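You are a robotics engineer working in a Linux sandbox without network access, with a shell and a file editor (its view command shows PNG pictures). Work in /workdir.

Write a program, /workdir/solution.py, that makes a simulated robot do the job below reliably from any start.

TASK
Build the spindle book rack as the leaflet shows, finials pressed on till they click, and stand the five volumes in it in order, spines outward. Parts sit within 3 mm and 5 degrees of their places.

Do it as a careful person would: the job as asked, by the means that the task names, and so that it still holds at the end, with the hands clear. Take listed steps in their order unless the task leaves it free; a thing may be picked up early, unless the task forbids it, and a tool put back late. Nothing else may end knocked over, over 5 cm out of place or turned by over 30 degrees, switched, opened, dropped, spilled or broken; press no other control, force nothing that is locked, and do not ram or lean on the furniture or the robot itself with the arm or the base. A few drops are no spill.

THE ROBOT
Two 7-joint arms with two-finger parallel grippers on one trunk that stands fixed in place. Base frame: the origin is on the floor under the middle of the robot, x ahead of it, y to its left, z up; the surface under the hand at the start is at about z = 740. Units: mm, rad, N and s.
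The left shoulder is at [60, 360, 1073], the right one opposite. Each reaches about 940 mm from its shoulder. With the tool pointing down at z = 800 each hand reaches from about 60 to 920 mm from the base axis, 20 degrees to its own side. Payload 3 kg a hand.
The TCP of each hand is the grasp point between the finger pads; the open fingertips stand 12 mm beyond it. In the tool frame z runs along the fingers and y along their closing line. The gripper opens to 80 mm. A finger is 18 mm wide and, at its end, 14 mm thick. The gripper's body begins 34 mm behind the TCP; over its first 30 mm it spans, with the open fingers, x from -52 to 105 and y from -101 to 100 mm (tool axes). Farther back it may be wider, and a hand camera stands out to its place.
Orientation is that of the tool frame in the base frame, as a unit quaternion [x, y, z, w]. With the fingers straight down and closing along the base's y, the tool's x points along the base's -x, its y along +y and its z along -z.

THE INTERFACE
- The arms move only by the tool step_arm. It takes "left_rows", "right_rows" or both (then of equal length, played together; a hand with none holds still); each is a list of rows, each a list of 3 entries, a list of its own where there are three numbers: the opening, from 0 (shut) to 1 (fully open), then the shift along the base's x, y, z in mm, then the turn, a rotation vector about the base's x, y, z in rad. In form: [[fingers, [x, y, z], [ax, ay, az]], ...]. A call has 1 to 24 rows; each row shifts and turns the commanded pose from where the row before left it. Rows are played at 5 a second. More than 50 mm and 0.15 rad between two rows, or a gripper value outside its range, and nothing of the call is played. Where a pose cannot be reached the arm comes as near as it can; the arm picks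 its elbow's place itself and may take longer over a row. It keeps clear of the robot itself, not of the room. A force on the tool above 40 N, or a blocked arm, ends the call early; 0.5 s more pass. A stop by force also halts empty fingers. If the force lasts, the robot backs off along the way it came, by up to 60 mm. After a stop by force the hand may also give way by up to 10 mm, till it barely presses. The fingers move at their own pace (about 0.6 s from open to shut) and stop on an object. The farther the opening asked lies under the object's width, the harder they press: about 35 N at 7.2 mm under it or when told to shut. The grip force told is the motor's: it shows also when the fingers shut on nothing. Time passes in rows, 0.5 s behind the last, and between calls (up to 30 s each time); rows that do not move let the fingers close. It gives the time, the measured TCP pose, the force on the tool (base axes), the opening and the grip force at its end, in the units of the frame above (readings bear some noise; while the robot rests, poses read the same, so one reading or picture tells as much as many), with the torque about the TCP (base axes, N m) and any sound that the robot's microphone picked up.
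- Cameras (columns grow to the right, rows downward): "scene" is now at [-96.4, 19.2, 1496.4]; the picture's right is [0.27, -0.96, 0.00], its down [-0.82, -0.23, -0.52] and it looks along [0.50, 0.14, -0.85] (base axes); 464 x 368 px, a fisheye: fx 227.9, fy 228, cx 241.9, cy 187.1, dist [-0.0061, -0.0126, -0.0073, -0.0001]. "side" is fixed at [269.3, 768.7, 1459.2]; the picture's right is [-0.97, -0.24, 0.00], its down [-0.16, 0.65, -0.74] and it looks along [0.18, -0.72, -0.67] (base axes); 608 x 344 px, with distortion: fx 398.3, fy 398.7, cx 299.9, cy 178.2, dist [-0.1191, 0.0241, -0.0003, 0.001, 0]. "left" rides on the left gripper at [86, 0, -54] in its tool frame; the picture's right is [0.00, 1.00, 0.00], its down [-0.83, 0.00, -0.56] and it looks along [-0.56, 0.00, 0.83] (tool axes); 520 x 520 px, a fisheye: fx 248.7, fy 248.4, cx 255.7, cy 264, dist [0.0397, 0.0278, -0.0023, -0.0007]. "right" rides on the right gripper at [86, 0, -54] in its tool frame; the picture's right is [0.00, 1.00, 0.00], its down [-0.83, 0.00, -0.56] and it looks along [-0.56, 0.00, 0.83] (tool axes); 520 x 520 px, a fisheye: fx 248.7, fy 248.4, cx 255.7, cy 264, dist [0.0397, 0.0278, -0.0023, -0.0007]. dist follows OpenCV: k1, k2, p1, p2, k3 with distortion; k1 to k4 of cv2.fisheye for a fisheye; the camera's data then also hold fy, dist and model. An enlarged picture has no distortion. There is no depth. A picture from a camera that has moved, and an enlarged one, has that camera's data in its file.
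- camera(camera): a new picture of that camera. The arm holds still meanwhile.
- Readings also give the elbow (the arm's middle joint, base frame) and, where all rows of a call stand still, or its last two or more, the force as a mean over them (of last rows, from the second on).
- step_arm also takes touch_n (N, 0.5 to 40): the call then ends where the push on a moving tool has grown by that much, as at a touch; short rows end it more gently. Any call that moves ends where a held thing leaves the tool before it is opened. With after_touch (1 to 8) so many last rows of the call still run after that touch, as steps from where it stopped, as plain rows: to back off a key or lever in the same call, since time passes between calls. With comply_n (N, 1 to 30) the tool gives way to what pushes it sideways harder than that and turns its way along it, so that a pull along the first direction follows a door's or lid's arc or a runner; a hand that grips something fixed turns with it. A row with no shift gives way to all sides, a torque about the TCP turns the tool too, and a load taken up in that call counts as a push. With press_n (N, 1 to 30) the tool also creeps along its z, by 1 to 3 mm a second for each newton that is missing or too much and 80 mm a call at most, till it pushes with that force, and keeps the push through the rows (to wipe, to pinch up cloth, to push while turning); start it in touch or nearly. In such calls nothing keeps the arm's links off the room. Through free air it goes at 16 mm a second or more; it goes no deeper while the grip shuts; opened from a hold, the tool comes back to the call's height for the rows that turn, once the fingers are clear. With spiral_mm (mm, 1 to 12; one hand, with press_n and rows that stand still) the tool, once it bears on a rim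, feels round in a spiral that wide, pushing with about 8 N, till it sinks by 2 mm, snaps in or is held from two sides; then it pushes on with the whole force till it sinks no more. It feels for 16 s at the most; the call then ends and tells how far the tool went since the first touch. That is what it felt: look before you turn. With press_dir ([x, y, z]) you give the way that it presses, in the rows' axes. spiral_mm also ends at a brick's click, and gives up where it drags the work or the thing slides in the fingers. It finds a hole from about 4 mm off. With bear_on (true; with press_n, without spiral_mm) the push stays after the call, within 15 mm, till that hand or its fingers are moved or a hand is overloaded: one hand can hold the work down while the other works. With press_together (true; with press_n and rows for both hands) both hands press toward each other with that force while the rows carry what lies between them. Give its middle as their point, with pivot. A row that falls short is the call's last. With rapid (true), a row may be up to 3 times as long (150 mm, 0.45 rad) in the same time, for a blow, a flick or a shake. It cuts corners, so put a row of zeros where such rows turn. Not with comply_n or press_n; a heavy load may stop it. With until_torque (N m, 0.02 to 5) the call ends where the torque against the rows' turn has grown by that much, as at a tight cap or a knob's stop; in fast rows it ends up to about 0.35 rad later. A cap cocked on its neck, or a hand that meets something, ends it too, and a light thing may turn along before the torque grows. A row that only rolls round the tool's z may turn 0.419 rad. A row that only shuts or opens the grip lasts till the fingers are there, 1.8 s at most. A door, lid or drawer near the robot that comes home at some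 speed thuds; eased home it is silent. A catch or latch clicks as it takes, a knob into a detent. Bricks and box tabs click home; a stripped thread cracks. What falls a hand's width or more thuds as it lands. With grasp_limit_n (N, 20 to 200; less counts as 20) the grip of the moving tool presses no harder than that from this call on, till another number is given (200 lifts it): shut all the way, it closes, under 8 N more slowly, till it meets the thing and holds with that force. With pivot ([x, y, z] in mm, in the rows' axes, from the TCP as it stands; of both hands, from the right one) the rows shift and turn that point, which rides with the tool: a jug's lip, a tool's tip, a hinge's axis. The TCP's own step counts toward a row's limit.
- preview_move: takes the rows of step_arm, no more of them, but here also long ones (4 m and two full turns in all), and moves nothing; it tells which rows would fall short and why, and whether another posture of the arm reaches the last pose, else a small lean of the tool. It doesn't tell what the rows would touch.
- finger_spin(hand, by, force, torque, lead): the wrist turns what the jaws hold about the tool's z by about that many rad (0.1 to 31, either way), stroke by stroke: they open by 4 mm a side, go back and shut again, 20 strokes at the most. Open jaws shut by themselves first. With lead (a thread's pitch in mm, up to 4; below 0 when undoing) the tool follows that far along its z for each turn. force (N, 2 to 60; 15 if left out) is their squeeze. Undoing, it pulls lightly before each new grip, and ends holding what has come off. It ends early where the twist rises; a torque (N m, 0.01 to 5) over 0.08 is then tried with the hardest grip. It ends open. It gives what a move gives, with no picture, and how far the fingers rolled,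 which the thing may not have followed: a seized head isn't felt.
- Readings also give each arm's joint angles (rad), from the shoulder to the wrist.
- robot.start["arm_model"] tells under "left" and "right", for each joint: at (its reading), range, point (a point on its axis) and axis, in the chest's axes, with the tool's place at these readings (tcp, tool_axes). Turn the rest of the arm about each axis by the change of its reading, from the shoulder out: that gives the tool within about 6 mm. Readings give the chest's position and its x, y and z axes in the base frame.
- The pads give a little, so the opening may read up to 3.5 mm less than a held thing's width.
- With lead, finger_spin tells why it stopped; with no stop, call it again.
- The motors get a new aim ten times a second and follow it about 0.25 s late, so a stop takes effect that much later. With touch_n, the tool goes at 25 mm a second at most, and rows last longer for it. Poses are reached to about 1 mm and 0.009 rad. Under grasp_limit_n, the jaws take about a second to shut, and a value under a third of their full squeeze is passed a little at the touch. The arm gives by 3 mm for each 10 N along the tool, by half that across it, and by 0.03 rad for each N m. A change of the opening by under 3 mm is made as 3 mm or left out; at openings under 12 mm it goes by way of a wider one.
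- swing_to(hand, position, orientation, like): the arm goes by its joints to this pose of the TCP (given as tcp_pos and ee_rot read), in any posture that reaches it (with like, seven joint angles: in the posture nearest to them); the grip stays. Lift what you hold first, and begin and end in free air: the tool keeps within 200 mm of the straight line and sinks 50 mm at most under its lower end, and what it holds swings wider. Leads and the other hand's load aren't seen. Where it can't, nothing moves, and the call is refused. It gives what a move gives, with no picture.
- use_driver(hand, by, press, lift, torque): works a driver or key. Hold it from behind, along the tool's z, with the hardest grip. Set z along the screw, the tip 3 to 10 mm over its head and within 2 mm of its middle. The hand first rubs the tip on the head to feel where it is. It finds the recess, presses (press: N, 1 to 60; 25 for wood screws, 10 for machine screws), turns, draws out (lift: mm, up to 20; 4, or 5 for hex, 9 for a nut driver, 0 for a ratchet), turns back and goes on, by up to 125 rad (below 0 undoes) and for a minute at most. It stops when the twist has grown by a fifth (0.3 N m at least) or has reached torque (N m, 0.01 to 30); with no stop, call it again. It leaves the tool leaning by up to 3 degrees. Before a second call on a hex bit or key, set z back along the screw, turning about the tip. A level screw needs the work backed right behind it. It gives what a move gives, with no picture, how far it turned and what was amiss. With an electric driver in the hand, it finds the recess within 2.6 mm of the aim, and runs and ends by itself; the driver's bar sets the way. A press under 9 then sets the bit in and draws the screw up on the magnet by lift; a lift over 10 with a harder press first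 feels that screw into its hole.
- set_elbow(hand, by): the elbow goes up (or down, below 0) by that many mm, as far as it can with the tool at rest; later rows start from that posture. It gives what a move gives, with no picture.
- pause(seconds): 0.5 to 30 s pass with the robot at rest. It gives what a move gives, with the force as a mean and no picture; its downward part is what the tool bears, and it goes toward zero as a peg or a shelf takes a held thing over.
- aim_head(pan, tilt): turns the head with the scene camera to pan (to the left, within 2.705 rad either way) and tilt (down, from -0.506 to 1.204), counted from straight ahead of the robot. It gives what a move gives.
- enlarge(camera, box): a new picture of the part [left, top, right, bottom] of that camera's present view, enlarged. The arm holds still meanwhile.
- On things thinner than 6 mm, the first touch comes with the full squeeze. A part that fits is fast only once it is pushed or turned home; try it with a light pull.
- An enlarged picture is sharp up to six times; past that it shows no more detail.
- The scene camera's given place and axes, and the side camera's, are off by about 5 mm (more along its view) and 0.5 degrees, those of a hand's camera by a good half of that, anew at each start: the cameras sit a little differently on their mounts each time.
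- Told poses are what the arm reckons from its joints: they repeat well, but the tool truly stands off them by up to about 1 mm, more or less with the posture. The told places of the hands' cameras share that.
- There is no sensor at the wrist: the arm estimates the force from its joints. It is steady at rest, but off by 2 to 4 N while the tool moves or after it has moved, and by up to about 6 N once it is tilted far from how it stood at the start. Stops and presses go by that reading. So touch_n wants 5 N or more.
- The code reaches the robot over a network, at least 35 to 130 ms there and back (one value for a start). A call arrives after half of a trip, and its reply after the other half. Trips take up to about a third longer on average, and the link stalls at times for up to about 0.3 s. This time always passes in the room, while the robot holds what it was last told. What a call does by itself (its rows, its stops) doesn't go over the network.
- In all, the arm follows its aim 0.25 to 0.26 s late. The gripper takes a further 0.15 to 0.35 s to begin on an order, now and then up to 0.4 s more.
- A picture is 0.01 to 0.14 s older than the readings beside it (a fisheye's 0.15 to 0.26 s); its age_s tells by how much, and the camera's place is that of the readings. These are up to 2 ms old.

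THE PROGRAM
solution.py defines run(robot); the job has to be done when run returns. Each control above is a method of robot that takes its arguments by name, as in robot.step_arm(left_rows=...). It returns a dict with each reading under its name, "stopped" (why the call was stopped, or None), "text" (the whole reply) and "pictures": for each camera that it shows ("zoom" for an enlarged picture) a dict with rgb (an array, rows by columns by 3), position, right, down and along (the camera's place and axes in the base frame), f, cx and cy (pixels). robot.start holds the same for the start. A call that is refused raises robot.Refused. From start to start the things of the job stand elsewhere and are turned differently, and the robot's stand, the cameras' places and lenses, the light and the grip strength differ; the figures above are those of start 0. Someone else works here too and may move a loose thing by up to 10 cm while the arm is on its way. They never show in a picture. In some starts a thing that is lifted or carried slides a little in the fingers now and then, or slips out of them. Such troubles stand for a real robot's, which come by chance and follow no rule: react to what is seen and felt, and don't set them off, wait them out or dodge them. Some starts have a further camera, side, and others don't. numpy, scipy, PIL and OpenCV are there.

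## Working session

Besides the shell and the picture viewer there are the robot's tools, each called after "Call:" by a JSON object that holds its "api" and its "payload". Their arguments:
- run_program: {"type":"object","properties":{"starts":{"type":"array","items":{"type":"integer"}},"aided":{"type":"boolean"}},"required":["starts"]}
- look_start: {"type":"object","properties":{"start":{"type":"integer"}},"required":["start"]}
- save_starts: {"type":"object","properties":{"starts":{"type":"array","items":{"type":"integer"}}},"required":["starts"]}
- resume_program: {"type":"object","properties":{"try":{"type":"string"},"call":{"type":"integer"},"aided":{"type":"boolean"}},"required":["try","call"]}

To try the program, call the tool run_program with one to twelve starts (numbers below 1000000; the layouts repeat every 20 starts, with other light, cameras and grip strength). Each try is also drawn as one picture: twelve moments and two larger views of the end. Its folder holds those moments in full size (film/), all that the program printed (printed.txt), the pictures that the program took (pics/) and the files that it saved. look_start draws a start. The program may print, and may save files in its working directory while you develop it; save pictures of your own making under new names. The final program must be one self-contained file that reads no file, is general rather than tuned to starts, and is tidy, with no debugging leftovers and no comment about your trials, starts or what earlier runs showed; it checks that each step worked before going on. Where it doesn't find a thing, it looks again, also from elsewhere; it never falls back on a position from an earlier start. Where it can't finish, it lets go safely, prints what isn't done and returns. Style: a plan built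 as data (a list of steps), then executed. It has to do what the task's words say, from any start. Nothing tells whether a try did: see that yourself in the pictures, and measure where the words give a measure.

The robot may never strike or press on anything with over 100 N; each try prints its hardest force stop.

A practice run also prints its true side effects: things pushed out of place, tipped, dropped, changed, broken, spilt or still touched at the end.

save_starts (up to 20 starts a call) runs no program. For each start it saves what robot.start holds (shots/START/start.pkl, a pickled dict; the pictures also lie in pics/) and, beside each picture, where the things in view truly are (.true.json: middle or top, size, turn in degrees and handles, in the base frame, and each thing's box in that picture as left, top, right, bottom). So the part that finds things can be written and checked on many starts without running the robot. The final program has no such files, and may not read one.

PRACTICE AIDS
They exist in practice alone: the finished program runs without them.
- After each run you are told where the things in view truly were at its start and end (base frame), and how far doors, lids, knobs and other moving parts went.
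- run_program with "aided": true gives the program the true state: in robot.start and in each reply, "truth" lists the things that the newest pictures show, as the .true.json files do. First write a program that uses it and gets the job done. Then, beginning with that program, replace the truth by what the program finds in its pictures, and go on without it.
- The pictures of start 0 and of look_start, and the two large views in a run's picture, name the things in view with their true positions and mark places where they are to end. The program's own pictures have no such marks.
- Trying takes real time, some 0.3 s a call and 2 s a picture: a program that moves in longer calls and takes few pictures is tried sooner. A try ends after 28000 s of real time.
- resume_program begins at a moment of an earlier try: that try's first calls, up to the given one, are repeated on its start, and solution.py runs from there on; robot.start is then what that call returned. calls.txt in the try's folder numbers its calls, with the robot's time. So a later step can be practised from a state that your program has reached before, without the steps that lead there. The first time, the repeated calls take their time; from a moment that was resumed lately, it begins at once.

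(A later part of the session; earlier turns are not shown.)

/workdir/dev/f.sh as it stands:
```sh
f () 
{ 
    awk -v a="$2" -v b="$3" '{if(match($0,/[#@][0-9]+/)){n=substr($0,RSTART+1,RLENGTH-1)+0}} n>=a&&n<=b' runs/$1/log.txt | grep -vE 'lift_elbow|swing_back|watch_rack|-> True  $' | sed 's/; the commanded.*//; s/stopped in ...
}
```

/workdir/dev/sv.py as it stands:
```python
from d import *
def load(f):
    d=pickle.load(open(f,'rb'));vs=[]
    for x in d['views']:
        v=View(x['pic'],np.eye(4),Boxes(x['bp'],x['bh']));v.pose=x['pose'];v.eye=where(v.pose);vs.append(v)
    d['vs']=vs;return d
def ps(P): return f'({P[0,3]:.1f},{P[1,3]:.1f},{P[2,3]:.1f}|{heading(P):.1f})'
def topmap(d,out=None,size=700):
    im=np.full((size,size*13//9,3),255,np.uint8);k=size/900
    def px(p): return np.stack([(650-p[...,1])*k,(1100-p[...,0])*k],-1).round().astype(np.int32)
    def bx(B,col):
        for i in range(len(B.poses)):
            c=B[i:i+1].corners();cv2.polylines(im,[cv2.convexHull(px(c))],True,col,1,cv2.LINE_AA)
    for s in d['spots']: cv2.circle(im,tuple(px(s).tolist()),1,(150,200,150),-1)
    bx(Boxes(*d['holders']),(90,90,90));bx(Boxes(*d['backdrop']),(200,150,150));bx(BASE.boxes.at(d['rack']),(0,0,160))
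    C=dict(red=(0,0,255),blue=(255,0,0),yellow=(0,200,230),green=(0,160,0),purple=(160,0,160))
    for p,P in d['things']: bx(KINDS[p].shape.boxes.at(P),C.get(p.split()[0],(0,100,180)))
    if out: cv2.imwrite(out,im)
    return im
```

```bash
cd /workdir; cat dev/src/25_parts.py dev/src/70_run.py
```

```text
# ---------------------------------------------------------------- the parts
# A part's frame has its origin in the middle of its foot, z up, and x across the way it is gripped (along it for a
# rail). The base's x runs to the right and its y to the back, seen from its label.

TABLE = 740.0
POSTS = [(-101.5, 56), (101.5, 56), (-101.5, -56), (101.5, -56)]
SLOTS = [(u, -8) for u in (-58.8, -19.6, 19.6, 58.8)]
COVERS = {"red": (0, 1, -0.1), "blue": (0, -0.6, -0.8), "yellow": (0, 0.3, 0.95), "green": (0, -0.9, 0.4),
          "purple": (0, 0.35, -0.95)}

BASE = Shape(
    Boxes.spanning((-124, 124, -78, 78, 0, 15), (-118.5, 118.5, -72.5, 72.5, 15, 34)),
    prism(oblong(118.5, 72.6), 15.5, 34, MAHOGANY, 9)
    + [e for post in POSTS for e in patch(circle(6.1, *post), 33.2, DARK)]
    + [e for slot in SLOTS for e in patch(oblong(6.45, 45.4, *slot), 33.2, DARK)])

SPINDLE = Shape.lathed(
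    Boxes.spanning((-6, 6, -6, 6, 0, 14), (-9, 9, -9, 9, 14, 72), (-4, 4, -4, 4, 72, 96)),
    ([(0, 4.9), (1.2, 5.9), (14, 5.9)], (0.5, 0, 1)),
    ([(14, 8.7), (20, 8.9), (24.5, 6.8), (36, 8.4), (56, 6.9), (62, 8.8), (71.8, 8.8)], MAHOGANY),
    ([(71.8, 3.9), (94, 3.9), (96, 2.8)], (0.3, 0.7, 1.5)))

FINIAL = Shape.lathed(
    Boxes.spanning((-9, 9, -9, 9, 0, 13), (-10, 10, -10, 10, 13, 29.5)),
    ([(0, 9), (11.3, 9), (13.3, 7.05), (17.3, 9.3), (18.1, 9.7), (19.1, 10), (20.1, 10.1), (21.8, 10), (23, 9.7),
      (24, 9.4), (25, 8.9), (25.9, 8.3), (26.7, 7.3), (27.4, 5.9), (28.2, 3.2), (29.4, 0.1)], BRASS))
BALL = shift(z=20.1)  # where the finial is widest
ON_ITS_SIDE = shift(-14.6, 0, 9) @ turn(Y, 87)
PIN = Shape.lathed(Boxes(), ([(0.5, 3.9), (8, 3.9), (10, 2.8)], (0, 0.7, 1.5)))  # as far as it stands over the rails


def divider_shape():
    angles = np.radians(np.linspace(0, 90, 5))
    corner = np.c_[np.cos(angles), np.sin(angles)] * 18 + (26.8, 57.8)
    outline = np.r_[[(-44.8, 0.2), (44.8, 0.2)], corner, corner[::-1] * (-1, 1)]
    shape = Shape(Boxes.spanning((-45, 45, 0, 76, -6, 6)), prism(outline, -5.9, 5.9, (0.3, 2, 0), 9, 8),
                  cores=Boxes.spanning((-43, 43, 2, 62, -4.5, 4.5), (-32, 32, 2, 74, -4.5, 4.5)))
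    return shape.at(frame(rotation=np.array([Y, Z, X]).T))


def rail_shape(hole, laps):
    """A rail with a hole that far to either side. laps gives, for each halved end, the heights that it spans."""
    low, high = (side * (hole - 9 if side in laps else hole + 9.1) for side in (-1, 1))
    edges = prism(oblong((high - low) / 2, 9.1, (high + low) / 2), 0, 14, BEECH)
    spans = [(low, high, -9, 9, 0, 14)]
    for side, (foot, top) in laps.items():
        edges = [e for e in edges if side * e[0, 0] < hole - 9.1 or not foot <= e[0, 2] <= top]
        edges += [e for e in prism(oblong(9.1, 9.1, side * hole), foot, top, BEECH, 6) if side * e[0, 0] > hole - 9]
        spans.append((side * (hole - 12), side * (hole + 9), -9, 9, foot, top))
    for side in (-1, 1):
        edges += patch(circle(4.3, side * hole, 0, 12), laps.get(side, (0, 14))[1] - 0.3, DARK)
    return Shape(Boxes.spanning(*spans), edges, cores=Boxes.spanning(*spans).grown(-1.5))


def book_shape(cover):
    """A volume. Its few edges that run across are set closer, as they alone tell how far back it stands."""
    coarse, fine = (prism(oblong(11.8, 50), 0, 142, np.multiply(cover, 1.5) + (-0.3, 0, 0), step)
                    + patch(oblong(9.95, 47.7, 0, 0.6), 139, BRIGHT, 0.7 * step) for step in (12, 2.2))
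    edges = [e for e in coarse if abs(e[1, 0]) < 0.5]
    edges += [e for e in fine if abs(e[1, 0]) > 0.5 and abs(e[0, 0]) < 9.5 and e[0, 1] < 49.9 and e[0, 2] < 141]
    return Shape(Boxes.spanning((-12, 12, -50, 50, 0, 142)), edges, cores=Boxes.spanning((-10, 10, -48, 48, 2, 136)))


def holder_shape(half_x, half_y, height):
    return Shape(Boxes.spanning((-half_x, half_x, -half_y, half_y, 0, height)),
                 prism(oblong(half_x, half_y), 0, height, SLATE, 12))


def pad_shape(side):
    """The dark pad of a finger, in the tool's frame with the jaws shut."""
    edges = [edge((9, side * y, 10.2), Y, Z, X, Z, DARK) for y in np.linspace(1.5, 8.5, 5)]
    edges += [edge((9, side * 9.5, z), Z, side * Y, X, X, DARK) for z in np.linspace(-3, 9, 7)]
    edges += [edge((-9, side * y, -4.65), Y, -Z, -Z, -X, DARK) for y in np.linspace(1, 6, 4)]
    return Shape(Boxes(), edges)


DIVIDER, BOOK = divider_shape(), book_shape((0, 0, 0))
LONG_RAIL, SHORT_RAIL = rail_shape(101.5, {-1: (0, 7), 1: (0, 7)}), rail_shape(56, {1: (7, 14)})
PADS = {side: pad_shape(side) for side in (-1, 1)}

# The leaflet's frame lies in the middle of its foot, with x to the back. It leans, it is known by its drawing of the
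# rack from above, and it stands before a wall.
LEAFLET = Shape(
    Boxes.spanning((-213, 213, 0, 312, -100, 0)),
    patch(oblong(54.6, 33.7, 100.3, 48.4), 0, DARK)
    + [e for k in range(-2, 3) for e in patch(oblong(4.3, 20.3, 100.3 + 17.3 * k, 45.2), 0, BRIGHT, 10)],
).at(turn(Y, 11) @ frame(rotation=np.array([-Y, Z, -X]).T))
WALL = Shape(Boxes.spanning((0, 600, -430, 1500, 0, 1500)),
             [edge((0, y, 0), Y, -X, Z, Z, (0, -1, -2)) for y in np.linspace(-370, -250, 25)]).at(shift(97.5))


@dataclass(eq=False)
class Grip:
    """A way to hold a part: the tool's pose in the part's frame, and the width between the jaws."""
    pose: np.ndarray
    width: float
    cost: float = 0.0  # how much worse than the best way it is


@dataclass(eq=False)
class Kind:
    """What is known of one kind of part. Heights count from its seat in the rack."""
    shape: Shape
    period: float  # the turn about z after which it looks the same
    grips: list
    mouth: float  # the height at which it begins to enter
    releases: tuple  # heights at which it may be let go
    leans: tuple  # how it may lie after a fall, in degrees about y
    stages: list  # poses on the table, with grips to bring it there: the grips above, or those of the stage before, go on

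    def __post_init__(self):
        self.rest, grips = self.stages[0]
        self.stages[0] = self.rest, self.grips + grips

    def turns(self):
        return np.array([turn(Z, yaw) for yaw in np.arange(0, 360, self.period)])


def top_grips(width, height, yaws, tilts, offsets=(0,), cost=0.0):
    """Grips from above; a tilted hand holds higher, as one corner of its fingers reaches lower."""
    return [Grip(pointing((offset, 0, height + abs(tilt) / 15), yaw, tilt), width, cost + abs(tilt) / 10 + abs(offset) / 25)
            for yaw in yaws for tilt in tilts for offset in offsets]


def low_grips(rest, width, spots, yaws, tilts, cost=0.0):
    """Grips on a part in this rest, over spots of the table, with the fingertips just off it. The first tilt is best."""
    return [Grip(inverse(rest) @ pointing((*spot[:2], 14.5 + min(abs(tilt) / 12, 2)), yaw, tilt), width,
                 cost + abs(tilt - tilts[0]) / 15) for spot in spots for yaw in yaws for tilt in tilts]


def finial_grips(tilts):
    """Grips on a lying finial from all sides: on its ball, keeping off the collar, or from its ball to its foot."""
    grips, centre = [], where(ON_ITS_SIDE @ BALL)
    for skew in np.linspace(-45, 45, 13):
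        along = turn(Z, skew)[:3, 0]
        grips += low_grips(ON_ITS_SIDE, 20, [centre + along * abs(skew) / 9], (skew, skew + 180), tilts, abs(skew) / 10)
        ball, foot = centre + 9.7 * along, where(ON_ITS_SIDE) - 9 * np.sign(skew) * Y
        grips += low_grips(ON_ITS_SIDE, round((ball - foot) @ along), [(ball + foot) / 2], (skew - 90, skew + 90), tilts, 4)
    return grips


TILTS = (0, -15, -30, 15)
UPRIGHT = np.eye(4)
FLAT_DIVIDER, DIVIDER_ON_EDGE = shift(-38, 0, 6) @ turn(Y, 90), shift(0, 38, 45) @ turn(X, 90)
LYING_SPINDLE = shift(-48, 0, 8.9) @ turn(Y, 90)
KINDS = {
    "divider": Kind(
        DIVIDER, 180, top_grips(12, 65, [90], TILTS) + top_grips(12, 70, [90], TILTS, cost=1), 16, (1, 5), (0, 16, 35, 55, 74, 90),
        [(UPRIGHT, [Grip(pointing((0, np.sign(tilt) * 29, 60), 90, tilt), 12, 4) for tilt in (45, -45)]),
         (DIVIDER_ON_EDGE, low_grips(FLAT_DIVIDER, 76, [(0, 0)], (90, -90), (48, 54, 42, -35))),
         (FLAT_DIVIDER, low_grips(FLAT_DIVIDER, 76, [(0, 0), (0, 20), (0, -20)], (90, -90), (0, -20, 20)))]),
    "spindle": Kind(
        SPINDLE, 15, top_grips(8, 87, [0], TILTS) + top_grips(8, 94, [0], TILTS, cost=1), 14, (1, 4, 7),
        (0, 22, 42, 60, 76, 90, 105, 122, 140),
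        [(UPRIGHT, low_grips(LYING_SPINDLE, 17.6, [(21, 0)], [0], (48, 54, 42), 3)
          + low_grips(LYING_SPINDLE, 17.6, [(21, 0)], [180], [-35], 4)),
         (LYING_SPINDLE, low_grips(LYING_SPINDLE, 17.6, [(-31, 0), (19, 0)], (0, 180), (0, -20, -35, 20, 35, 50)))]),
    "long rail": Kind(
        LONG_RAIL, 180, top_grips(18, 14.5, [0], (0, -15, 15), (0, -30, 30)), 24, (1, 6, 12), (0, 8, 16, 26),
        [(UPRIGHT, top_grips(18, 14.5, [0], (0, -25, 25), (-55, 55, -80, 80)))]),
    "short rail": Kind(
        SHORT_RAIL, 360, top_grips(18, 14.5, [0, 180], (0, -15, 15), (0, -20, 20)), 24, (1, 6, 11), (0, 10, 22, 36),
        [(UPRIGHT, top_grips(18, 14.5, [0, 180], (0, -25, 25), (-38, 38, -54, 54)))]),
    "finial": Kind(
        FINIAL, 15, low_grips(ON_ITS_SIDE, 20, [where(ON_ITS_SIDE @ BALL)], [0], (48, 54, 42)), 10, (0,), (87, 0),
        [(ON_ITS_SIDE, finial_grips((0, -15, -25, -35, 22)))]),
    **{colour + " volume": Kind(
        book_shape(cover), 360, top_grips(24, 136, [90, -90], TILTS) + top_grips(24, 141, [90, -90], TILTS, cost=1.5), 60, (1,),
        (0, 12, -12, 25, -25), [(UPRIGHT, [])]) for colour, cover in COVERS.items()},
}

# Each holder with what it holds, and where.
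HOLDERS = {
    "divider": (holder_shape(94.7, 55.7, 13.5), DIVIDER, [shift(x, 0, 6) for x in (-72, -24, 24, 72)]),
    "spindle": (holder_shape(95, 21.7, 17.5), SPINDLE, [shift(x, 0, 8) for x in (-75, -25, 25, 75)]),
    "volume": (holder_shape(87.8, 126.9, 15), BOOK,
               [shift(x, y, 6) for x, y in ((-66, 68), (0, 68), (66, 68), (-33, -68), (33, -68))]),
}


@dataclass(eq=False)
class Seat:
    """A place in the rack, in the base's frame, and the kind of part that belongs there."""
    name: str
    part: str
    pose: np.ndarray

    def holds(self, error):
        """Whether a part sits right that is seen to be off its place by this error. None can sit too low, a finial on
        its pin cannot be off to a side, and a volume in its bay hardly can."""
        if error is None:
            return False
        middle = KINDS[self.part].shape.boxes.middle()
        x, y, z = apply(error, middle) - middle
        if self.part == "finial":
            return np.hypot(x, y) < 7 and z < 2.8
        if "volume" in self.part:
            x, y = 0.6 * x, 1.15 * y
        return length((x, y, max(z, 0))) < 2.8 and angle(error, np.eye(4)) < 4.5


CORNERS = ["back left", "back right", "front left", "front right"]
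DIVIDER_SEATS = [Seat(f"divider {k + 1}", "divider", shift(*slot, 18)) for k, slot in enumerate(SLOTS)]
SPINDLE_SEATS = [Seat(f"{corner} spindle", "spindle", shift(*post, 20)) for corner, post in zip(CORNERS, POSTS)]
RAIL_SEATS = [Seat("back rail", "long rail", shift(0, 56, 92)),
              Seat("left rail", "short rail", flat(-101.5, 0, 92, 90)),
              Seat("right rail", "short rail", flat(101.5, 0, 92, 90))]
FINIAL_SEATS = [Seat(f"{corner} finial", "finial", shift(*post, 106)) for corner, post in zip(CORNERS, POSTS)]
VOLUME_SEATS = [Seat(f"volume {k + 1}", colour + " volume", shift(39.2 * (k - 2), -7.3, 34))
                for k, colour in enumerate(COVERS)]
SEATS = DIVIDER_SEATS + SPINDLE_SEATS + RAIL_SEATS + FINIAL_SEATS + VOLUME_SEATS




# ---------------------------------------------------------------- the plan

PLAN = [
    ("find the parts", Job.survey),
    ("make room for the hands", Job.make_room),
    *[(f"fit {seat.name}", Job.install, seat) for seat in SEATS],
    ("take the hands away", Job.withdraw),
]


def run(robot):
    job = Job(robot)
    for done, (name, *step) in enumerate(PLAN):
        try:
            job.attempt(*step)
        except (Trouble, robot.Refused) as trouble:
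            job.abandon()
            print(f"Could not {name}: {trouble}.")
            print("Not done:", ", ".join(name for name, *_ in PLAN[done:]))
            return
    print("The rack is built and the five volumes stand in it.")
```

```bash
cd /workdir; . dev/f.sh; f 050_start257 225 420 150
```

```text
  inspect @226 s0.71 d[-0.1,0.0,-0.3] r[0.0,0.0,-0.0]
  load @226 s0.71 d[-0.0,0.1,0.3] r[-0.0,-0.0,0.0] T[0.8,-0.0,-1.0] y-0 t0
  re_rack @226 s0.90 d[-0.6,0.2,0.2] r[0.0,0.0,-0.0] T[0.6,-0.6,-0.2] y0 t0
  inspect @229 s0.73 d[-0.0,-0.0,0.0] r[-0.0,-0.0,-0.0]
  load @229 s0.73 d[0.0,0.0,-0.0] r[0.0,-0.0,0.0] T[0.6,-0.3,-0.6] y0 t1
  re_rack @229 s0.88 d[-0.3,-0.1,0.0] r[0.0,0.0,-0.1] T[0.9,-0.9,-0.0] y0 t0
 #229 insert right Way[right c2.1 [630.0,123.0,823.0] yaw1 lean[-0.0,-0.0] rel1]
  -> True F[0.2,-1.7,0.4] gap11.5 
 #233 inspect right divider 1
  re_rack @235 s0.81 d[-0.0,-0.2,0.0] r[0.0,0.0,-0.1] T[1.1,-0.9,-0.0] y0 t0
  inspect @235 s0.71 d[0.1,0.1,-0.1] r[-0.0,-0.2,0.2] T[0.9,-0.5,-0.0] y0 t0
  -> (0.1,0.1,-0.1|0.2)  
#235 install divider 2
 #235 grasp divider(591.0,-208.1,746.0|100.5) Way[right c4.8 [591.0,-208.0,811.0] yaw11 lean[0.0,0.0] rel0.0]
  resting @241 s0.93 d[-0.4,-1.2,0.1] r[0.0,0.0,0.2]
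  -> None gap11.5 
 #245 bring right divider 2
   #247 step_arm {} STOP row 4 (right hand): the held thing left the tool
  !! the divider slipped out of the jaws
 !! the divider slipped out of the jaws
#247 recover 0
 #250 search divider(589.4,-207.9,859.2|-79.4) 110
  #267 find_fallen (.,.)
   -> M(581.5,-156.7,746.2|100.2) s0.76t13 M(696.5,-219.4,819.8|179.2) s0.36t19 M(580.4,-153.0,805.8|-77.9) s0.35t5  (4s)
  search @284 s0.78 d[-5.1,-0.4,0.1] r[0.0,3.7,0.6]
  search @301 s0.17 d[-1.0,-5.1,4.6] r[-2.0,-4.6,-1.6]
  search @318 s0.20 d[-1.2,-0.5,1.4] r[-2.4,0.7,-1.7]
 #318 look_round
#369 install divider 2
 #369 grasp divider(582.2,-160.9,746.0|100.5) Way[right c4.8 [582.0,-161.0,811.0] yaw11 lean[0.0,0.0] rel0.0]
  resting @378 s0.29 d[0.3,-4.5,-0.1] r[0.0,0.0,-0.6]
  !! the divider is not where it was
 !! the divider is not where it was
#378 recover 1
 #380 search divider(582.2,-160.9,746.0|-79.5) 150
  #401 find_fallen (.,.)
   -> M(584.1,-161.3,745.5|100.5) s0.77t17 M(576.7,-128.4,759.6|-68.5) s0.45t65 M(586.4,-177.4,753.5|101.0) s0.43t41  (6s)
  search @418 s0.72 d[0.4,0.9,2.0] r[1.1,-0.8,0.1]
 #418 search divider(589.4,-207.9,859.2|-79.4) 150
```

```bash
cd /workdir; . dev/f.sh; f 050_start257 420 900 150 | grep -v "search @" | head -120; ls runs/050_start257; cat dev/r.py | head -80
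```

```text
  #435 find_fallen (.,.)
   -> M(589.3,-198.8,741.1|101.0) s0.73t27 M(589.4,-226.7,790.8|111.4) s0.38t85 M(578.9,-139.0,809.4|-77.1) s0.37t16  (6s)
 #486 look_round
#534 install divider 2
 #534 push divider(573.5,-113.7,746.0|100.5) Way[right c10.4 [512.0,-125.0,824.0] yaw101 lean[0.0,0.0] rel0.0]
  resting @544 s0.76 d[0.1,0.2,-0.1] r[0.0,0.0,0.8]
  resting @550 s0.25 d[-2.3,-5.1,0.0] r[0.0,0.0,-0.7]
  !! the divider is not where it was
 !! the divider is not where it was
#550 recover 2
 #553 search divider(679.8,-93.3,745.9|101.3) 190
  #570 find_fallen (.,.)
   -> M(661.0,-141.9,743.6|70.8) s0.57t3 M(646.6,42.6,842.4|-88.4) s0.45t101 M(638.0,115.4,828.0|-89.0) s0.42t49  (7s)
 #630 search divider(582.2,-160.9,746.0|-79.5) 190
  #652 find_fallen (.,.)
   -> M(661.6,-150.4,743.5|69.2) s0.62t7 M(663.1,-131.5,753.3|41.7) s0.57t1 M(674.8,-113.3,808.6|-106.9) s0.45t18  (7s)
 #703 search divider(589.4,-207.9,859.2|-79.4) 190
  #720 find_fallen (.,.)
   -> M(636.4,-208.6,755.1|69.8) s0.81t40 M(673.3,-143.2,743.3|64.6) s0.61t10 M(643.7,-187.4,745.0|68.3) s0.58t16  (7s)
 #771 look_round
#818 install divider 2
 #818 grasp divider(583.0,-160.5,747.3|-79.3) Way[right c7.6 [579.0,-143.0,810.0] yaw11 lean[-16.0,-1.0] rel0.0]
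  resting @827 s0.22 d[-4.7,2.4,1.4] r[0.1,0.0,0.5]
  !! the divider is not where it was
 !! the divider is not where it was
#827 recover 3
 #829 search divider(583.0,-160.5,747.3|-79.3) 110
  #850 find_fallen (.,.)
   -> M(655.3,-162.7,748.4|69.4) s0.71t18 M(660.7,-152.0,744.7|69.5) s0.58t8 M(637.1,-208.5,756.5|69.1) s0.56t50  (5s)
 #867 search divider(679.8,-93.3,745.9|101.3) 110
  #884 find_fallen (.,.)
   -> M(570.7,-12.5,781.9|-108.1) s0.39t91 M(654.3,-47.9,768.8|91.3) s0.37t25 M(665.4,-8.1,774.6|4.8) s0.32t17  (4s)
calls.txt
film
film.png
log.txt
pics
printed.txt
rec.pkl
solution.py
from sv import *
import os
def rd(tag):
    g=sorted(glob.glob(f'/workdir/runs/{tag}*'));return g[-1]
def rec(tag):
    d=pickle.load(open(rd(tag)+'/rec.pkl','rb'));d['V']={}
    class L(dict):
        def __missing__(s,c):
            x=min(d['views'],key=lambda x:abs(x['call']-c))
            x['pic']['rgb']=cv2.imdecode(np.frombuffer(x['png'],np.uint8),1)
            v=View(x['pic'],x['tool'],np.eye(4),Boxes(x['bp'],x['bh']));v.pose=x['pose'];v.eye=where(v.pose);v.tool=x['tool'];v.gap=x['gap'];v.call=c;v.hand=x['hand'];s[c]=v;return v
    d['V']=L();return d
def overlay(d,c,gain=1.4,dots=True):
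    im=np.clip(d['V'][c].lens['rgb'][:,:,::-1]*float(gain),0,255).astype(np.uint8).copy();k=0
    for call,who,s,pts,known in d['fits']:
        if call==c:
            col=[(0,255,0),(255,0,255),(0,255,255)][k%3];k+=1
            if dots:
                for p,kn in zip(pts,known): cv2.circle(im,tuple((p*8).round().astype(int).tolist()),8,col if kn else(255,255,0),-1,cv2.LINE_AA,3)
            cv2.putText(im,f'{who} {s:.2f}',(4,16+16*k),0,.5,col)
    cv2.putText(im,f'#{c}',(4,16),0,.55,(255,255,255),2);return im
def mkworld(d,name):
    s=[s for n,s in d['states'] if n==name][-1] if isinstance(name,str) else d['states'][name][1]
    class R:start=d['start']
    W=World();hands=[Hand(R,'right'),Hand(R,'left')]
    W.rack=s['rack'];W.leaflet=s['leaflet'];W.spots=s['spots'];W.backdrop=Boxes(*s['backdrop']);W.__dict__.update(s['extra'])
    W.holders=Shape(Boxes(*s['holders'][0]),s['hedges'],cores=Boxes(*s['holders'][1]))
    W.things=[Thing(p,P,None if k is None else SEATS[k]) for p,P,k in s['things']]
    for h,x in zip(hands,s['hands']): h.mount=x.get('mount',h.mount)
    return W,hands
def wmap(W,size=500): return topmap(dict(spots=W.spots,holders=(W.holders.boxes.poses,W.holders.boxes.halves),backdrop=(W.backdrop.poses,W.backdrop.halves),rack=W.rack,things=[(t.part,t.pose) for t in W.things]),size=size)
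if __name__=='__main__':
    ims=[]
    for a in sys.argv[1:]:
        if '_' in a: d=rec(a)
        elif a.startswith('map'): ims.append(cv2.resize(wmap(mkworld(d,int(a[3:] or -1))[0],720),(520,360),interpolation=cv2.INTER_AREA))
        elif a.endswith('n'): ims.append(overlay(d,int(a[:-1]),dots=False))
        else: ims.append(overlay(d,int(a)))
    mont(ims,'/workdir/tmp/o.png',min(len(ims),3))
```

```bash
cd /workdir; dev/py dev/r.py 050_start257 240n 284 378 418 544 550; sed -n 540,552p runs/050_start257/calls.txt | cut -c1-250
```

```text
540 719.9 s step_arm
541 721.7 s step_arm
542 724.1 s step_arm
543 725.2 s pause
544 725.3 s enlarge
545 726.3 s step_arm
546 728.8 s step_arm
547 734.0 s step_arm
548 735.3 s step_arm
549 736.4 s pause
550 736.5 s enlarge
551 737.6 s pause
552 738.8 s step_arm
```

View /workdir/tmp/o.png

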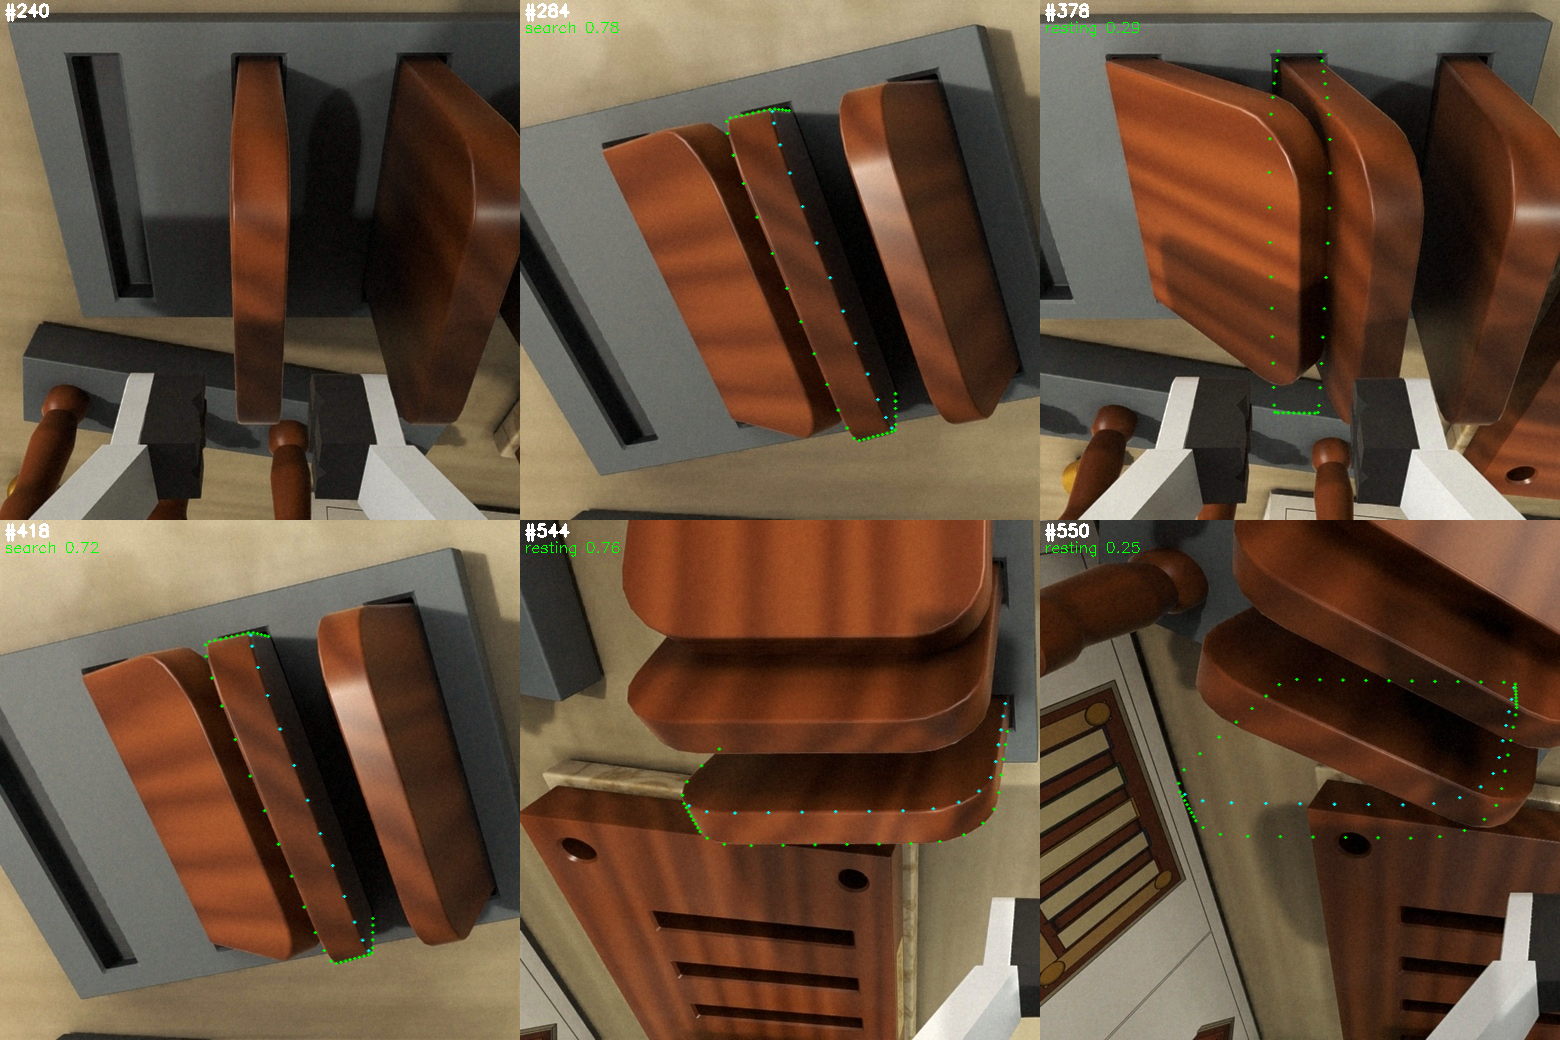

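```bash
cd /workdir; cat dev/src/55_plan.py; sed -n 1,30p dev/src/40_arm.py
```

```text
# ---------------------------------------------------------------- planning

TAKE_PLAY, LEAVE_PLAY = 9.0, 6.0  # how much wider than the part the jaws stand to take it and to leave it
LOOK_RISE = 40.0
HOOK_PLAY = 3.0
CLEAR_HEIGHTS = (TABLE + 155, TABLE + 200)  # over the rack, and over the books in it


@dataclass
class Way:
    """One way to take a part or to leave it, with the tool's pose for that."""
    cost: float
    hand: Hand = None
    grip: Grip = None
    tool: np.ndarray = None
    target: np.ndarray = None
    release: float = 0.0


NO_WAY = Way(np.inf)


def cheapest(ways):
    return min(ways, key=lambda way: way.cost, default=NO_WAY)


def above(tools, height):
    """Tool poses that far back along the way they come in: from above, and square to the closing line."""
    raised = np.array(tools)
    raised[..., :3, 3] += height * unit(Z - raised[..., 2:3, 1] * raised[..., :3, 1])
    return raised


def rate(hand, tools, opening, obstacles):
    """How awkward each of these tool poses is when it is reached from above; infinite if it cannot be."""
    shape, tools = tools.shape[:-2], tools.reshape(-1, 4, 4)
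    body, obstacles = PALM + fingers(opening), obstacles + hand.other_arm
    roll = np.abs(tools[:, 2, 1])
    costs = np.where((body.lowest(tools) > TABLE - 1) & (roll < 0.55), 0.0, np.inf)
    for pose, cost in hand.setbacks:
        turned = np.degrees(length(tools[:, :3, :3] - pose[:3, :3]).max(1))
        apart = np.maximum(turned, length(tools[:, :2, 3] - pose[:2, 3]))
        costs += np.where(apart < 10, cost, np.where(apart < 35, min(cost, 6) / 2, 0))
    for lift in (0, 15, 30, 45, 65, 90):
        open_ = np.isfinite(costs)
        gaps = body.gaps(above(tools[open_], lift), obstacles, 12.0)
        costs[open_] = np.maximum(costs[open_], np.where(gaps > hand.clearance, (12 - gaps) ** 2 / 20, np.inf))
    for lift in (0, 140):
        open_ = np.isfinite(costs)
        if open_.any():
            angles, spare = hand.kinematics.solve(shift(z=lift) @ tools[open_])
            gaps = hand.kinematics.link_gaps(angles, obstacles)
            strain = (20 * np.maximum(0.55 - spare, 0) ** 2 + 0.1 * (angles[:, 4] ** 2 + angles[:, 6] ** 2)
                      + np.maximum(35 - gaps, 0) / 20)
            costs[open_] += np.where((spare > 0.1) & (gaps > 8), strain, np.inf)
    return (costs + 10 * roll + length(tools[:, :2, 3] - hand.kinematics.shoulder[:2]) / 400).reshape(shape)


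def rate_grips(hand, grips, places, play, obstacles):
    """The tool's pose for each grip on a part at each of the places, and how awkward it is."""
    tools = np.array([places @ grip.pose for grip in grips])
    costs, widths = np.zeros(tools.shape[:-2]), np.array([grip.width for grip in grips])
    for width in set(widths):
        costs[widths == width] = rate(hand, tools[widths == width], min(width + play, 80), obstacles)
    return tools, costs


def ways_to_take(world, hand, thing, poses=None, grips=None):
    """For each grip, the best way to take the thing where it is; or, for each of other poses, those ways."""
    kind, grips = thing.kind, grips or thing.kind.grips
    places = np.array([thing.pose] if poses is None else poses)
    turns = np.eye(4)[None] if kind.shape.turned and places[0, 2, 2] < 0.7 else kind.turns()
    tools, costs = rate_grips(hand, grips, places[:, None] @ turns, TAKE_PLAY, world.obstacles(thing))
    ways = [[Way(cost.min() + grip.cost, hand, grip, tool[cost.argmin()], place @ turns[cost.argmin()])
             for grip, cost, tool in zip(grips, costs[:, k], tools[:, k])] for k, place in enumerate(places)]
    return ways[0] if poses is None else ways


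def ways_to_seat(world, hand, seat, thing=None, grips=None):
    """For each grip, the best way to let a part down into its seat."""
    kind, grips = KINDS[seat.part], grips or KINDS[seat.part].grips
    targets = world.rack @ seat.pose @ kind.turns()
    lifts = np.array([shift(z=release) for release in kind.releases])
    yielding = map(world.seated, VOLUME_SEATS if seat in VOLUME_SEATS else ())
    tools, costs = rate_grips(hand, grips, lifts[:, None] @ targets, LEAVE_PLAY, world.obstacles(thing, *yielding))
    costs += 0.15 * np.array(kind.releases)[:, None]
    best = [np.unravel_index(cost.argmin(), cost.shape) for cost in costs]
    return [Way(cost[i, j], hand, grip, tool[i, j], targets[j], kind.releases[i])
            for grip, cost, tool, (i, j) in zip(grips, costs, tools, best)]


def fingertips(tilt):
    """The tool's pose with the lowest edge of its fingertips level with the origin."""
    return pointing((0, 0, 9 * abs(np.sin(np.radians(tilt)))), 0, tilt) @ shift(z=-12)


def way_to_touch(hands, tools, opening, touched, obstacles, motions=()):
    """The best of these tool poses at which only the fingers touch some boxes; they are then to make these motions."""
    tools = np.array(tools)
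    leans = np.degrees(np.arccos(np.clip(-tools[:, 2, 2], -1, 1)))
    awkward = np.where(PALM.gaps(tools, touched) > 3, leans / 5, np.inf)
    ways = []
    for hand in hands:
        costs = rate(hand, np.array([tools, *(motion @ tools for motion in motions)]), opening, obstacles).max(0) + awkward
        ways.append(Way(costs.min(), hand, Grip(np.eye(4), opening), tools[costs.argmin()]))
    return cheapest(ways)


def way_to_press(world, hands, thing):
    """The best way to set the shut fingers on the top of a thing; on a short rail, toward its lap."""
    top = [*apply(thing.pose, 28 * X * (thing.kind.shape is SHORT_RAIL))[:2], thing.boxes.corners()[:, 2].max()]
    tools = [flat(*top, yaw) @ fingertips(tilt) for yaw in range(0, 360, 15) for tilt in (0, -10, -20, -30)]
    return way_to_touch(hands, tools, 0, thing.boxes, world.obstacles(thing))


def hooks(edge, depth, play):
    """Tool poses with the fingers that deep behind an edge, whose x points away from the thing, and leaning over it."""
    return [edge @ flat(play + depth * np.tan(lean) + 9 * np.cos(lean), 0, -depth, yaw) @ fingertips(sign * np.degrees(lean))
            for yaw, sign in ((0, -1), (180, 1)) for lean in np.radians(range(0, 51, 5))]


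def prods(edge, depth, play):
    """Tool poses with the back of one shut finger that deep behind such an edge."""
    return [edge @ flat(play + 14.5, 0, -depth, yaw) @ fingertips(tilt) for yaw in (90, -90) for tilt in range(-30, 41, 10)]


def top_edges(thing):
    """A frame on each upper edge of the box round a thing, with x outward, and the edge's length."""
    axis = min(thing.pose[:3, :3].T, key=lambda axis: abs(axis[2]))
    for yaw in range(0, 360, 45 if thing.kind.shape is FINIAL else 90):
        facing = turn(Z, np.degrees(np.arctan2(axis[1], axis[0])) + yaw)
        x, y, z = thing.kind.shape.boxes.at(inverse(facing) @ thing.pose).corners().T
        yield facing @ shift(x.max(), (y.max() + y.min()) / 2, z.max()), np.ptp(y)


def take_costs(world, hands, thing, poses):
    """How awkward it is to take the thing at each of these poses, by any grip."""
    grips = [grip for _, grips in thing.kind.stages for grip in grips]
    return np.min([[cheapest(ways).cost for ways in ways_to_take(world, hand, thing, poses, grips)] for hand in hands], 0)


def can_take(world, hands, thing):
    return take_costs(world, hands, thing, [thing.pose])[0] < np.inf


def way_to_push(world, hands, thing):
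    """How to push a thing over the table, or off what it lies on, to where it can be taken."""
    boxes, obstacles = thing.kind.shape.boxes, world.obstacles(thing)
    tight = min(4.0, boxes.gaps(thing.pose, obstacles)[0] - 2)
    fall = shift(z=min(0.0, TABLE - boxes.lowest(thing.pose)))
    ways = []
    for edge, span in top_edges(thing):
        goals = np.array([shift(*-far * edge[:3, 0]) @ thing.pose for far in range(10, 230, 10)])
        goals = goals[np.minimum.accumulate(boxes.gaps(goals, obstacles)) > tight]
        goals = goals[boxes.gaps(fall @ goals, obstacles) > -1]
        good = world.bears(boxes, goals) & (take_costs(world, hands, thing, fall @ goals) < 12) if len(goals) else []
        goal = next((goal for goal, before, there in zip(goals[1:], good, good[1:]) if before and there), None)
        for depth, play in ((10, 3), (6, 1.5), (3, 0)) if goal is not None else ():
            motions = [shift(*share * (where(goal) - where(thing.pose))) for share in (0.25, 0.5, 0.75, 1)]
            for tools, opening in ((hooks(edge, depth, play), float(np.clip(span - 40, 0, 80))), (prods(edge, depth, play), 0)):
                way = way_to_touch(hands, tools, opening, thing.boxes, obstacles, motions)
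                way.cost, way.target = way.cost + distance(goal, thing.pose) / 20 + 30 / depth, goal
                ways.append(way)
    return cheapest(ways)


def far_side(rack):
    """The rack's frame, turned such that its y points away from the robot."""
    return rack if rack[0, 1] > 0 else rack @ turn(Z, 180)


def way_to_draw(world, hands, goal):
    """The best way to set the open fingers behind the base, to draw it to goal."""
    for depth, play in ((13, HOOK_PLAY), (10, 2), (7, 1.5), (4, 1)):
        tools = hooks(far_side(world.rack) @ flat(0, 72.6, 34, 90), depth, play)
        way = way_to_touch(hands, tools, 80, BASE.boxes.at(world.rack), world.obstacles(BASE), [goal @ inverse(world.rack)])
        if way.cost < np.inf:
            break
    return way


def direct_way(world, hands, thing, seat):
    """The best way to take the thing such that the same grip also seats it."""
    ways = []
    for hand in hands:
        takes = [way for way in ways_to_take(world, hand, thing) if way.cost < np.inf]
        if takes:
            for take, leave in zip(takes, ways_to_seat(world, hand, seat, thing, [way.grip for way in takes])):
                take.cost += leave.cost
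                ways.append(take)
    return cheapest(ways)


def shortlist(ways_of, hands):
    """Each hand's two best ways."""
    return [way for hand in hands for way in sorted(ways_of(hand), key=lambda way: way.cost)[:2] if way.cost < np.inf]


def way_to_shift(world, later, hands, thing, rest, grips, sequels):
    """How to take the thing by one of the grips, and where to leave it in that rest, such that in the later world it
    can be taken as one of the sequels needs."""
    kind = thing.kind
    takes = shortlist(lambda hand: ways_to_take(world, hand, thing, grips=grips), hands)
    if not takes:
        return NO_WAY, NO_WAY
    yaws = np.arange(0, kind.period if rest is UPRIGHT else 360, 15 if kind.shape is LONG_RAIL else 30)
    spots = world.spots[np.argsort(length(world.spots - where(later.rack)[:2] + (220, 0)))]
    poses = np.array([flat(*spot, TABLE, yaw) @ rest for spot in spots for yaw in yaws])
    poses = poses[world.bears(kind.shape.boxes, poses)]
    gaps = kind.shape.boxes.gaps(poses, world.obstacles(thing) + later.obstacles(thing))
    poses = np.concatenate([poses[gaps > 38], poses[(gaps > 12) & (gaps <= 38)]])
    for first in range(0, len(poses), 120):
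        some = poses[first:first + 120]
        onward = np.min([[ways[0].cost + way.cost for ways in ways_to_take(later, way.hand, thing, some, [way.grip])]
                         for way in sequels], 0)
        pairs = [(take.cost + leave.cost + cost, take, leave) for take in takes
                 for (leave,), cost in zip(ways_to_take(world, take.hand, thing, some, [take.grip]), onward)]
        cost, take, leave = min(pairs, key=lambda pair: pair[0])
        if cost < np.inf:
            return take, leave
    return NO_WAY, NO_WAY


def detour(world, later, hands, thing, seat):
    """How to take the thing now and where to leave it, so that in the later world it can be taken and seated;
    or else how to get it a stage nearer to that."""
    sequels = shortlist(lambda hand: ways_to_seat(later, hand, seat, thing), hands)
    for rest, grips in thing.kind.stages if sequels else ():
        take, leave = way_to_shift(world, later, hands, thing, rest, grips, sequels)
        if take.cost < np.inf:
            return take, leave
        sequels = [Way(grip.cost, hand, grip) for hand in hands for grip in grips]
    return NO_WAY, NO_WAY


def rack_path(start, goal):
    """Poses of the rack as it slides from start to goal."""
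    count = int(distance(start, goal) / 5 + angle(start, goal)) + 1
    return np.array([flat(*(where(start) + share * (where(goal) - where(start))),
                          heading(start) + share * wrap(heading(goal) - heading(start)))
                     for share in np.arange(1, count + 1) / count])


def first_seat(world, thing):
    return next(seat for seat in SEATS if seat.part == thing.part and not world.seated(seat))


def roomy_pose(world, hands):
    """A pose of the rack, near the present one, at which the hands have room at every empty seat and loose part."""
    fixed = world.holders.boxes + world.backdrop
    tight = min(5.0, BASE.boxes.gaps(world.rack, fixed)[0] - 1)
    empty = sorted((seat for seat in SEATS if not world.seated(seat)), key=lambda seat: seat.part != "long rail")
    due = min(empty, key=SEATS.index)

    def gettable(thing, pose):
        now = world.before(due, pose, thing)
        return (can_take(now, hands, thing) or can_take(world.before(first_seat(world, thing), pose, thing), hands, thing)
                or way_to_push(now, hands, thing).cost < np.inf)

    def roomy(seat, pose, limit):
        limit += 4 * (seat.part != "long rail")
        return any(cheapest(ways_to_seat(world.before(seat, pose), hand, seat)).cost < limit for hand in hands)

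    far = far_side(world.rack)
    moves = {(ahead * drift, -ahead, 0, np.clip(-wrap(heading(far), 90), -1, 1) * ahead * twist)
             for ahead in range(0, 190, 10) for drift in (0, -0.2, 0.2) for twist in (0, 0.1)}
    poses = [far @ flat(*move) @ inverse(far) @ world.rack for move in sorted(moves, key=lambda move: np.abs(move) @ (4, 1, 0, 4))]
    poses = [pose for pose in poses if BASE.boxes.gaps(rack_path(world.rack, pose), fixed).min() >= tight]
    trapped = [thing for thing in world.lying() if not gettable(thing, world.rack) and gettable(thing, shift(z=-1000))]
    for freed, limit in itertools.product((trapped, []), (6.0, np.inf)):
        for pose in poses:
            if all(gettable(thing, pose) for thing in freed) and all(roomy(seat, pose, limit) for seat in empty):
                return pose
    raise Trouble("there is no room for the hands at the rack")


def routes(hand, goal, obstacles, front):
    """Ways from where the hand is to goal, as legs of poses: up, across and down, turning well short of x = front."""
    between, body = hand.kinematics.between, hand.body()

    def raised(pose, height):
        return shift(z=max(0.0, height - body.lowest(pose))) @ pose

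    def drawn_back(pose, back):
        return shift(min(0.0, front - back - pose[0, 3])) @ pose

    def free(legs, margins):
        poses = np.array([pose for leg in legs for pose in leg])
        if any((body.gaps(np.array(leg), obstacles) < margin).any() for leg, margin in zip(legs, margins)):
            return False
        angles, spare = hand.kinematics.solve(poses)
        return spare.min() > 0.02 and hand.kinematics.link_gaps(angles, obstacles).min() > 0

    start = hand.pose
    tight = min(10.0, body.gaps(np.array([start, goal]), obstacles).min() - 1)
    legs = [between(start, goal, 15)]
    if distance(start, goal) < 70 and angle(start, goal) < 25 and free(legs, [tight]):
        yield legs
    for margin, back, height in itertools.product((20, 6), (-1000, 130, 200, 270), CLEAR_HEIGHTS):
        over = [raised(start, height), raised(goal, height)]
        stops = [over[0], drawn_back(over[0], back), drawn_back(over[1], back), over[1]]
        across = [raised(pose, height) for a, b in zip(stops, stops[1:]) for pose in between(a, b, 14 if hand.load else 35)]
        legs = [between(start, over[0], 25), across, between(over[1], goal, 20)]
        if free(legs, [min(tight, 0), min(margin, body.gaps(np.array(over), obstacles).min() - 1), min(tight, 0)]):
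            yield legs


# ---------------------------------------------------------------- the arms

PALM = Boxes.spanning(
    (-20, 20, -101, 101, -112, -34),
    (-52, 32, -18, 18, -100, -46),
    (30, 84, -6, 6, -102, -68),
    (-45, 45, -97, 97, -160, -112),
) + Boxes([shift(92, 0, -68) @ turn(Y, -34)], [(12.5, 17, 12.5)])


FINGER = (Boxes.spanning((-9, 9, 0, 14.5, -7, 12), (-10.5, 10.5, 12, 27.5, -34, -23))
          + Boxes([shift(0, 16.4, -18.4) @ turn(X, 38)], [(10, 5.5, 10.2)]))


def fingers(gap):
    return FINGER.at(shift(y=gap / 2)) + FINGER.at(turn(Z, 180) @ shift(y=gap / 2))


class Kinematics:
    """The joints of one arm, for finding out beforehand which poses it can take."""

    def __init__(self, model, chest):
        self.zero = np.array(model["at"])
        self.low, self.high = np.array(model["range"]).T
        self.points = np.array(model["point"]) + chest
        self.axes = unit(np.array(model["axis"]))
        self.twists = np.zeros((7, 4, 4))
        self.twists[:, :3, :3] = np.cross(np.eye(3), self.axes[:, None])
        self.twists[:, :3, 3] = np.cross(self.points, self.axes)
        self.tool = frame(np.array(model["tcp"]) + chest,
```

```bash
cd /workdir; for d in runs/04[0-9]_* runs/050_*; do grep -hE "^ #[0-9]+ search|^ *!! the .* slipped" $d/log.txt 2>/dev/null | awk -v d=$(basename $d) '/slipped/{s=1;next} s{print d, $0; s=0}' ; done | cut -c1-110; ls runs | sed 's/_.*//' | uniq -c | tail -14 | tr '\n' ' '
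```

```text
050_start257  #250 search divider(589.4,-207.9,859.2|-79.4) 110
050_start258  #685 search finial(483.8,-182.7,901.0|94.7) 110
050_start259  #1211 search short rail(496.2,135.6,895.1|-1.3) 150
050_start259  #1378 search short rail(496.1,137.0,865.3|-1.6) 110
050_start262  #458 search long rail(506.6,-24.1,764.5|-91.1) 110
050_start262  #727 search finial(497.3,-228.9,868.7|-70.7) 110
050_start262  #888 search finial(785.2,-311.1,857.2|18.2) 110
050_start264  #836 search finial(289.4,35.0,748.4|-92.1) 150
050_start264  #1145 search green volume(560.5,204.2,771.3|-88.6) 110
050_start266  #278 search divider(545.6,-200.0,895.4|-94.2) 110
050_start266  #513 search long rail(500.9,-459.4,767.0|-15.2) 110
050_start272  #418 search long rail(561.0,-489.0,765.0|-14.8) 110
050_start272  #836 search blue volume(563.3,292.2,846.3|-87.7) 110
      4 037       1 038       8 039       8 040       5 041       1 042       8 043      12 044       8 045      12 046       6 047       6 048      12 049      12 050 
```

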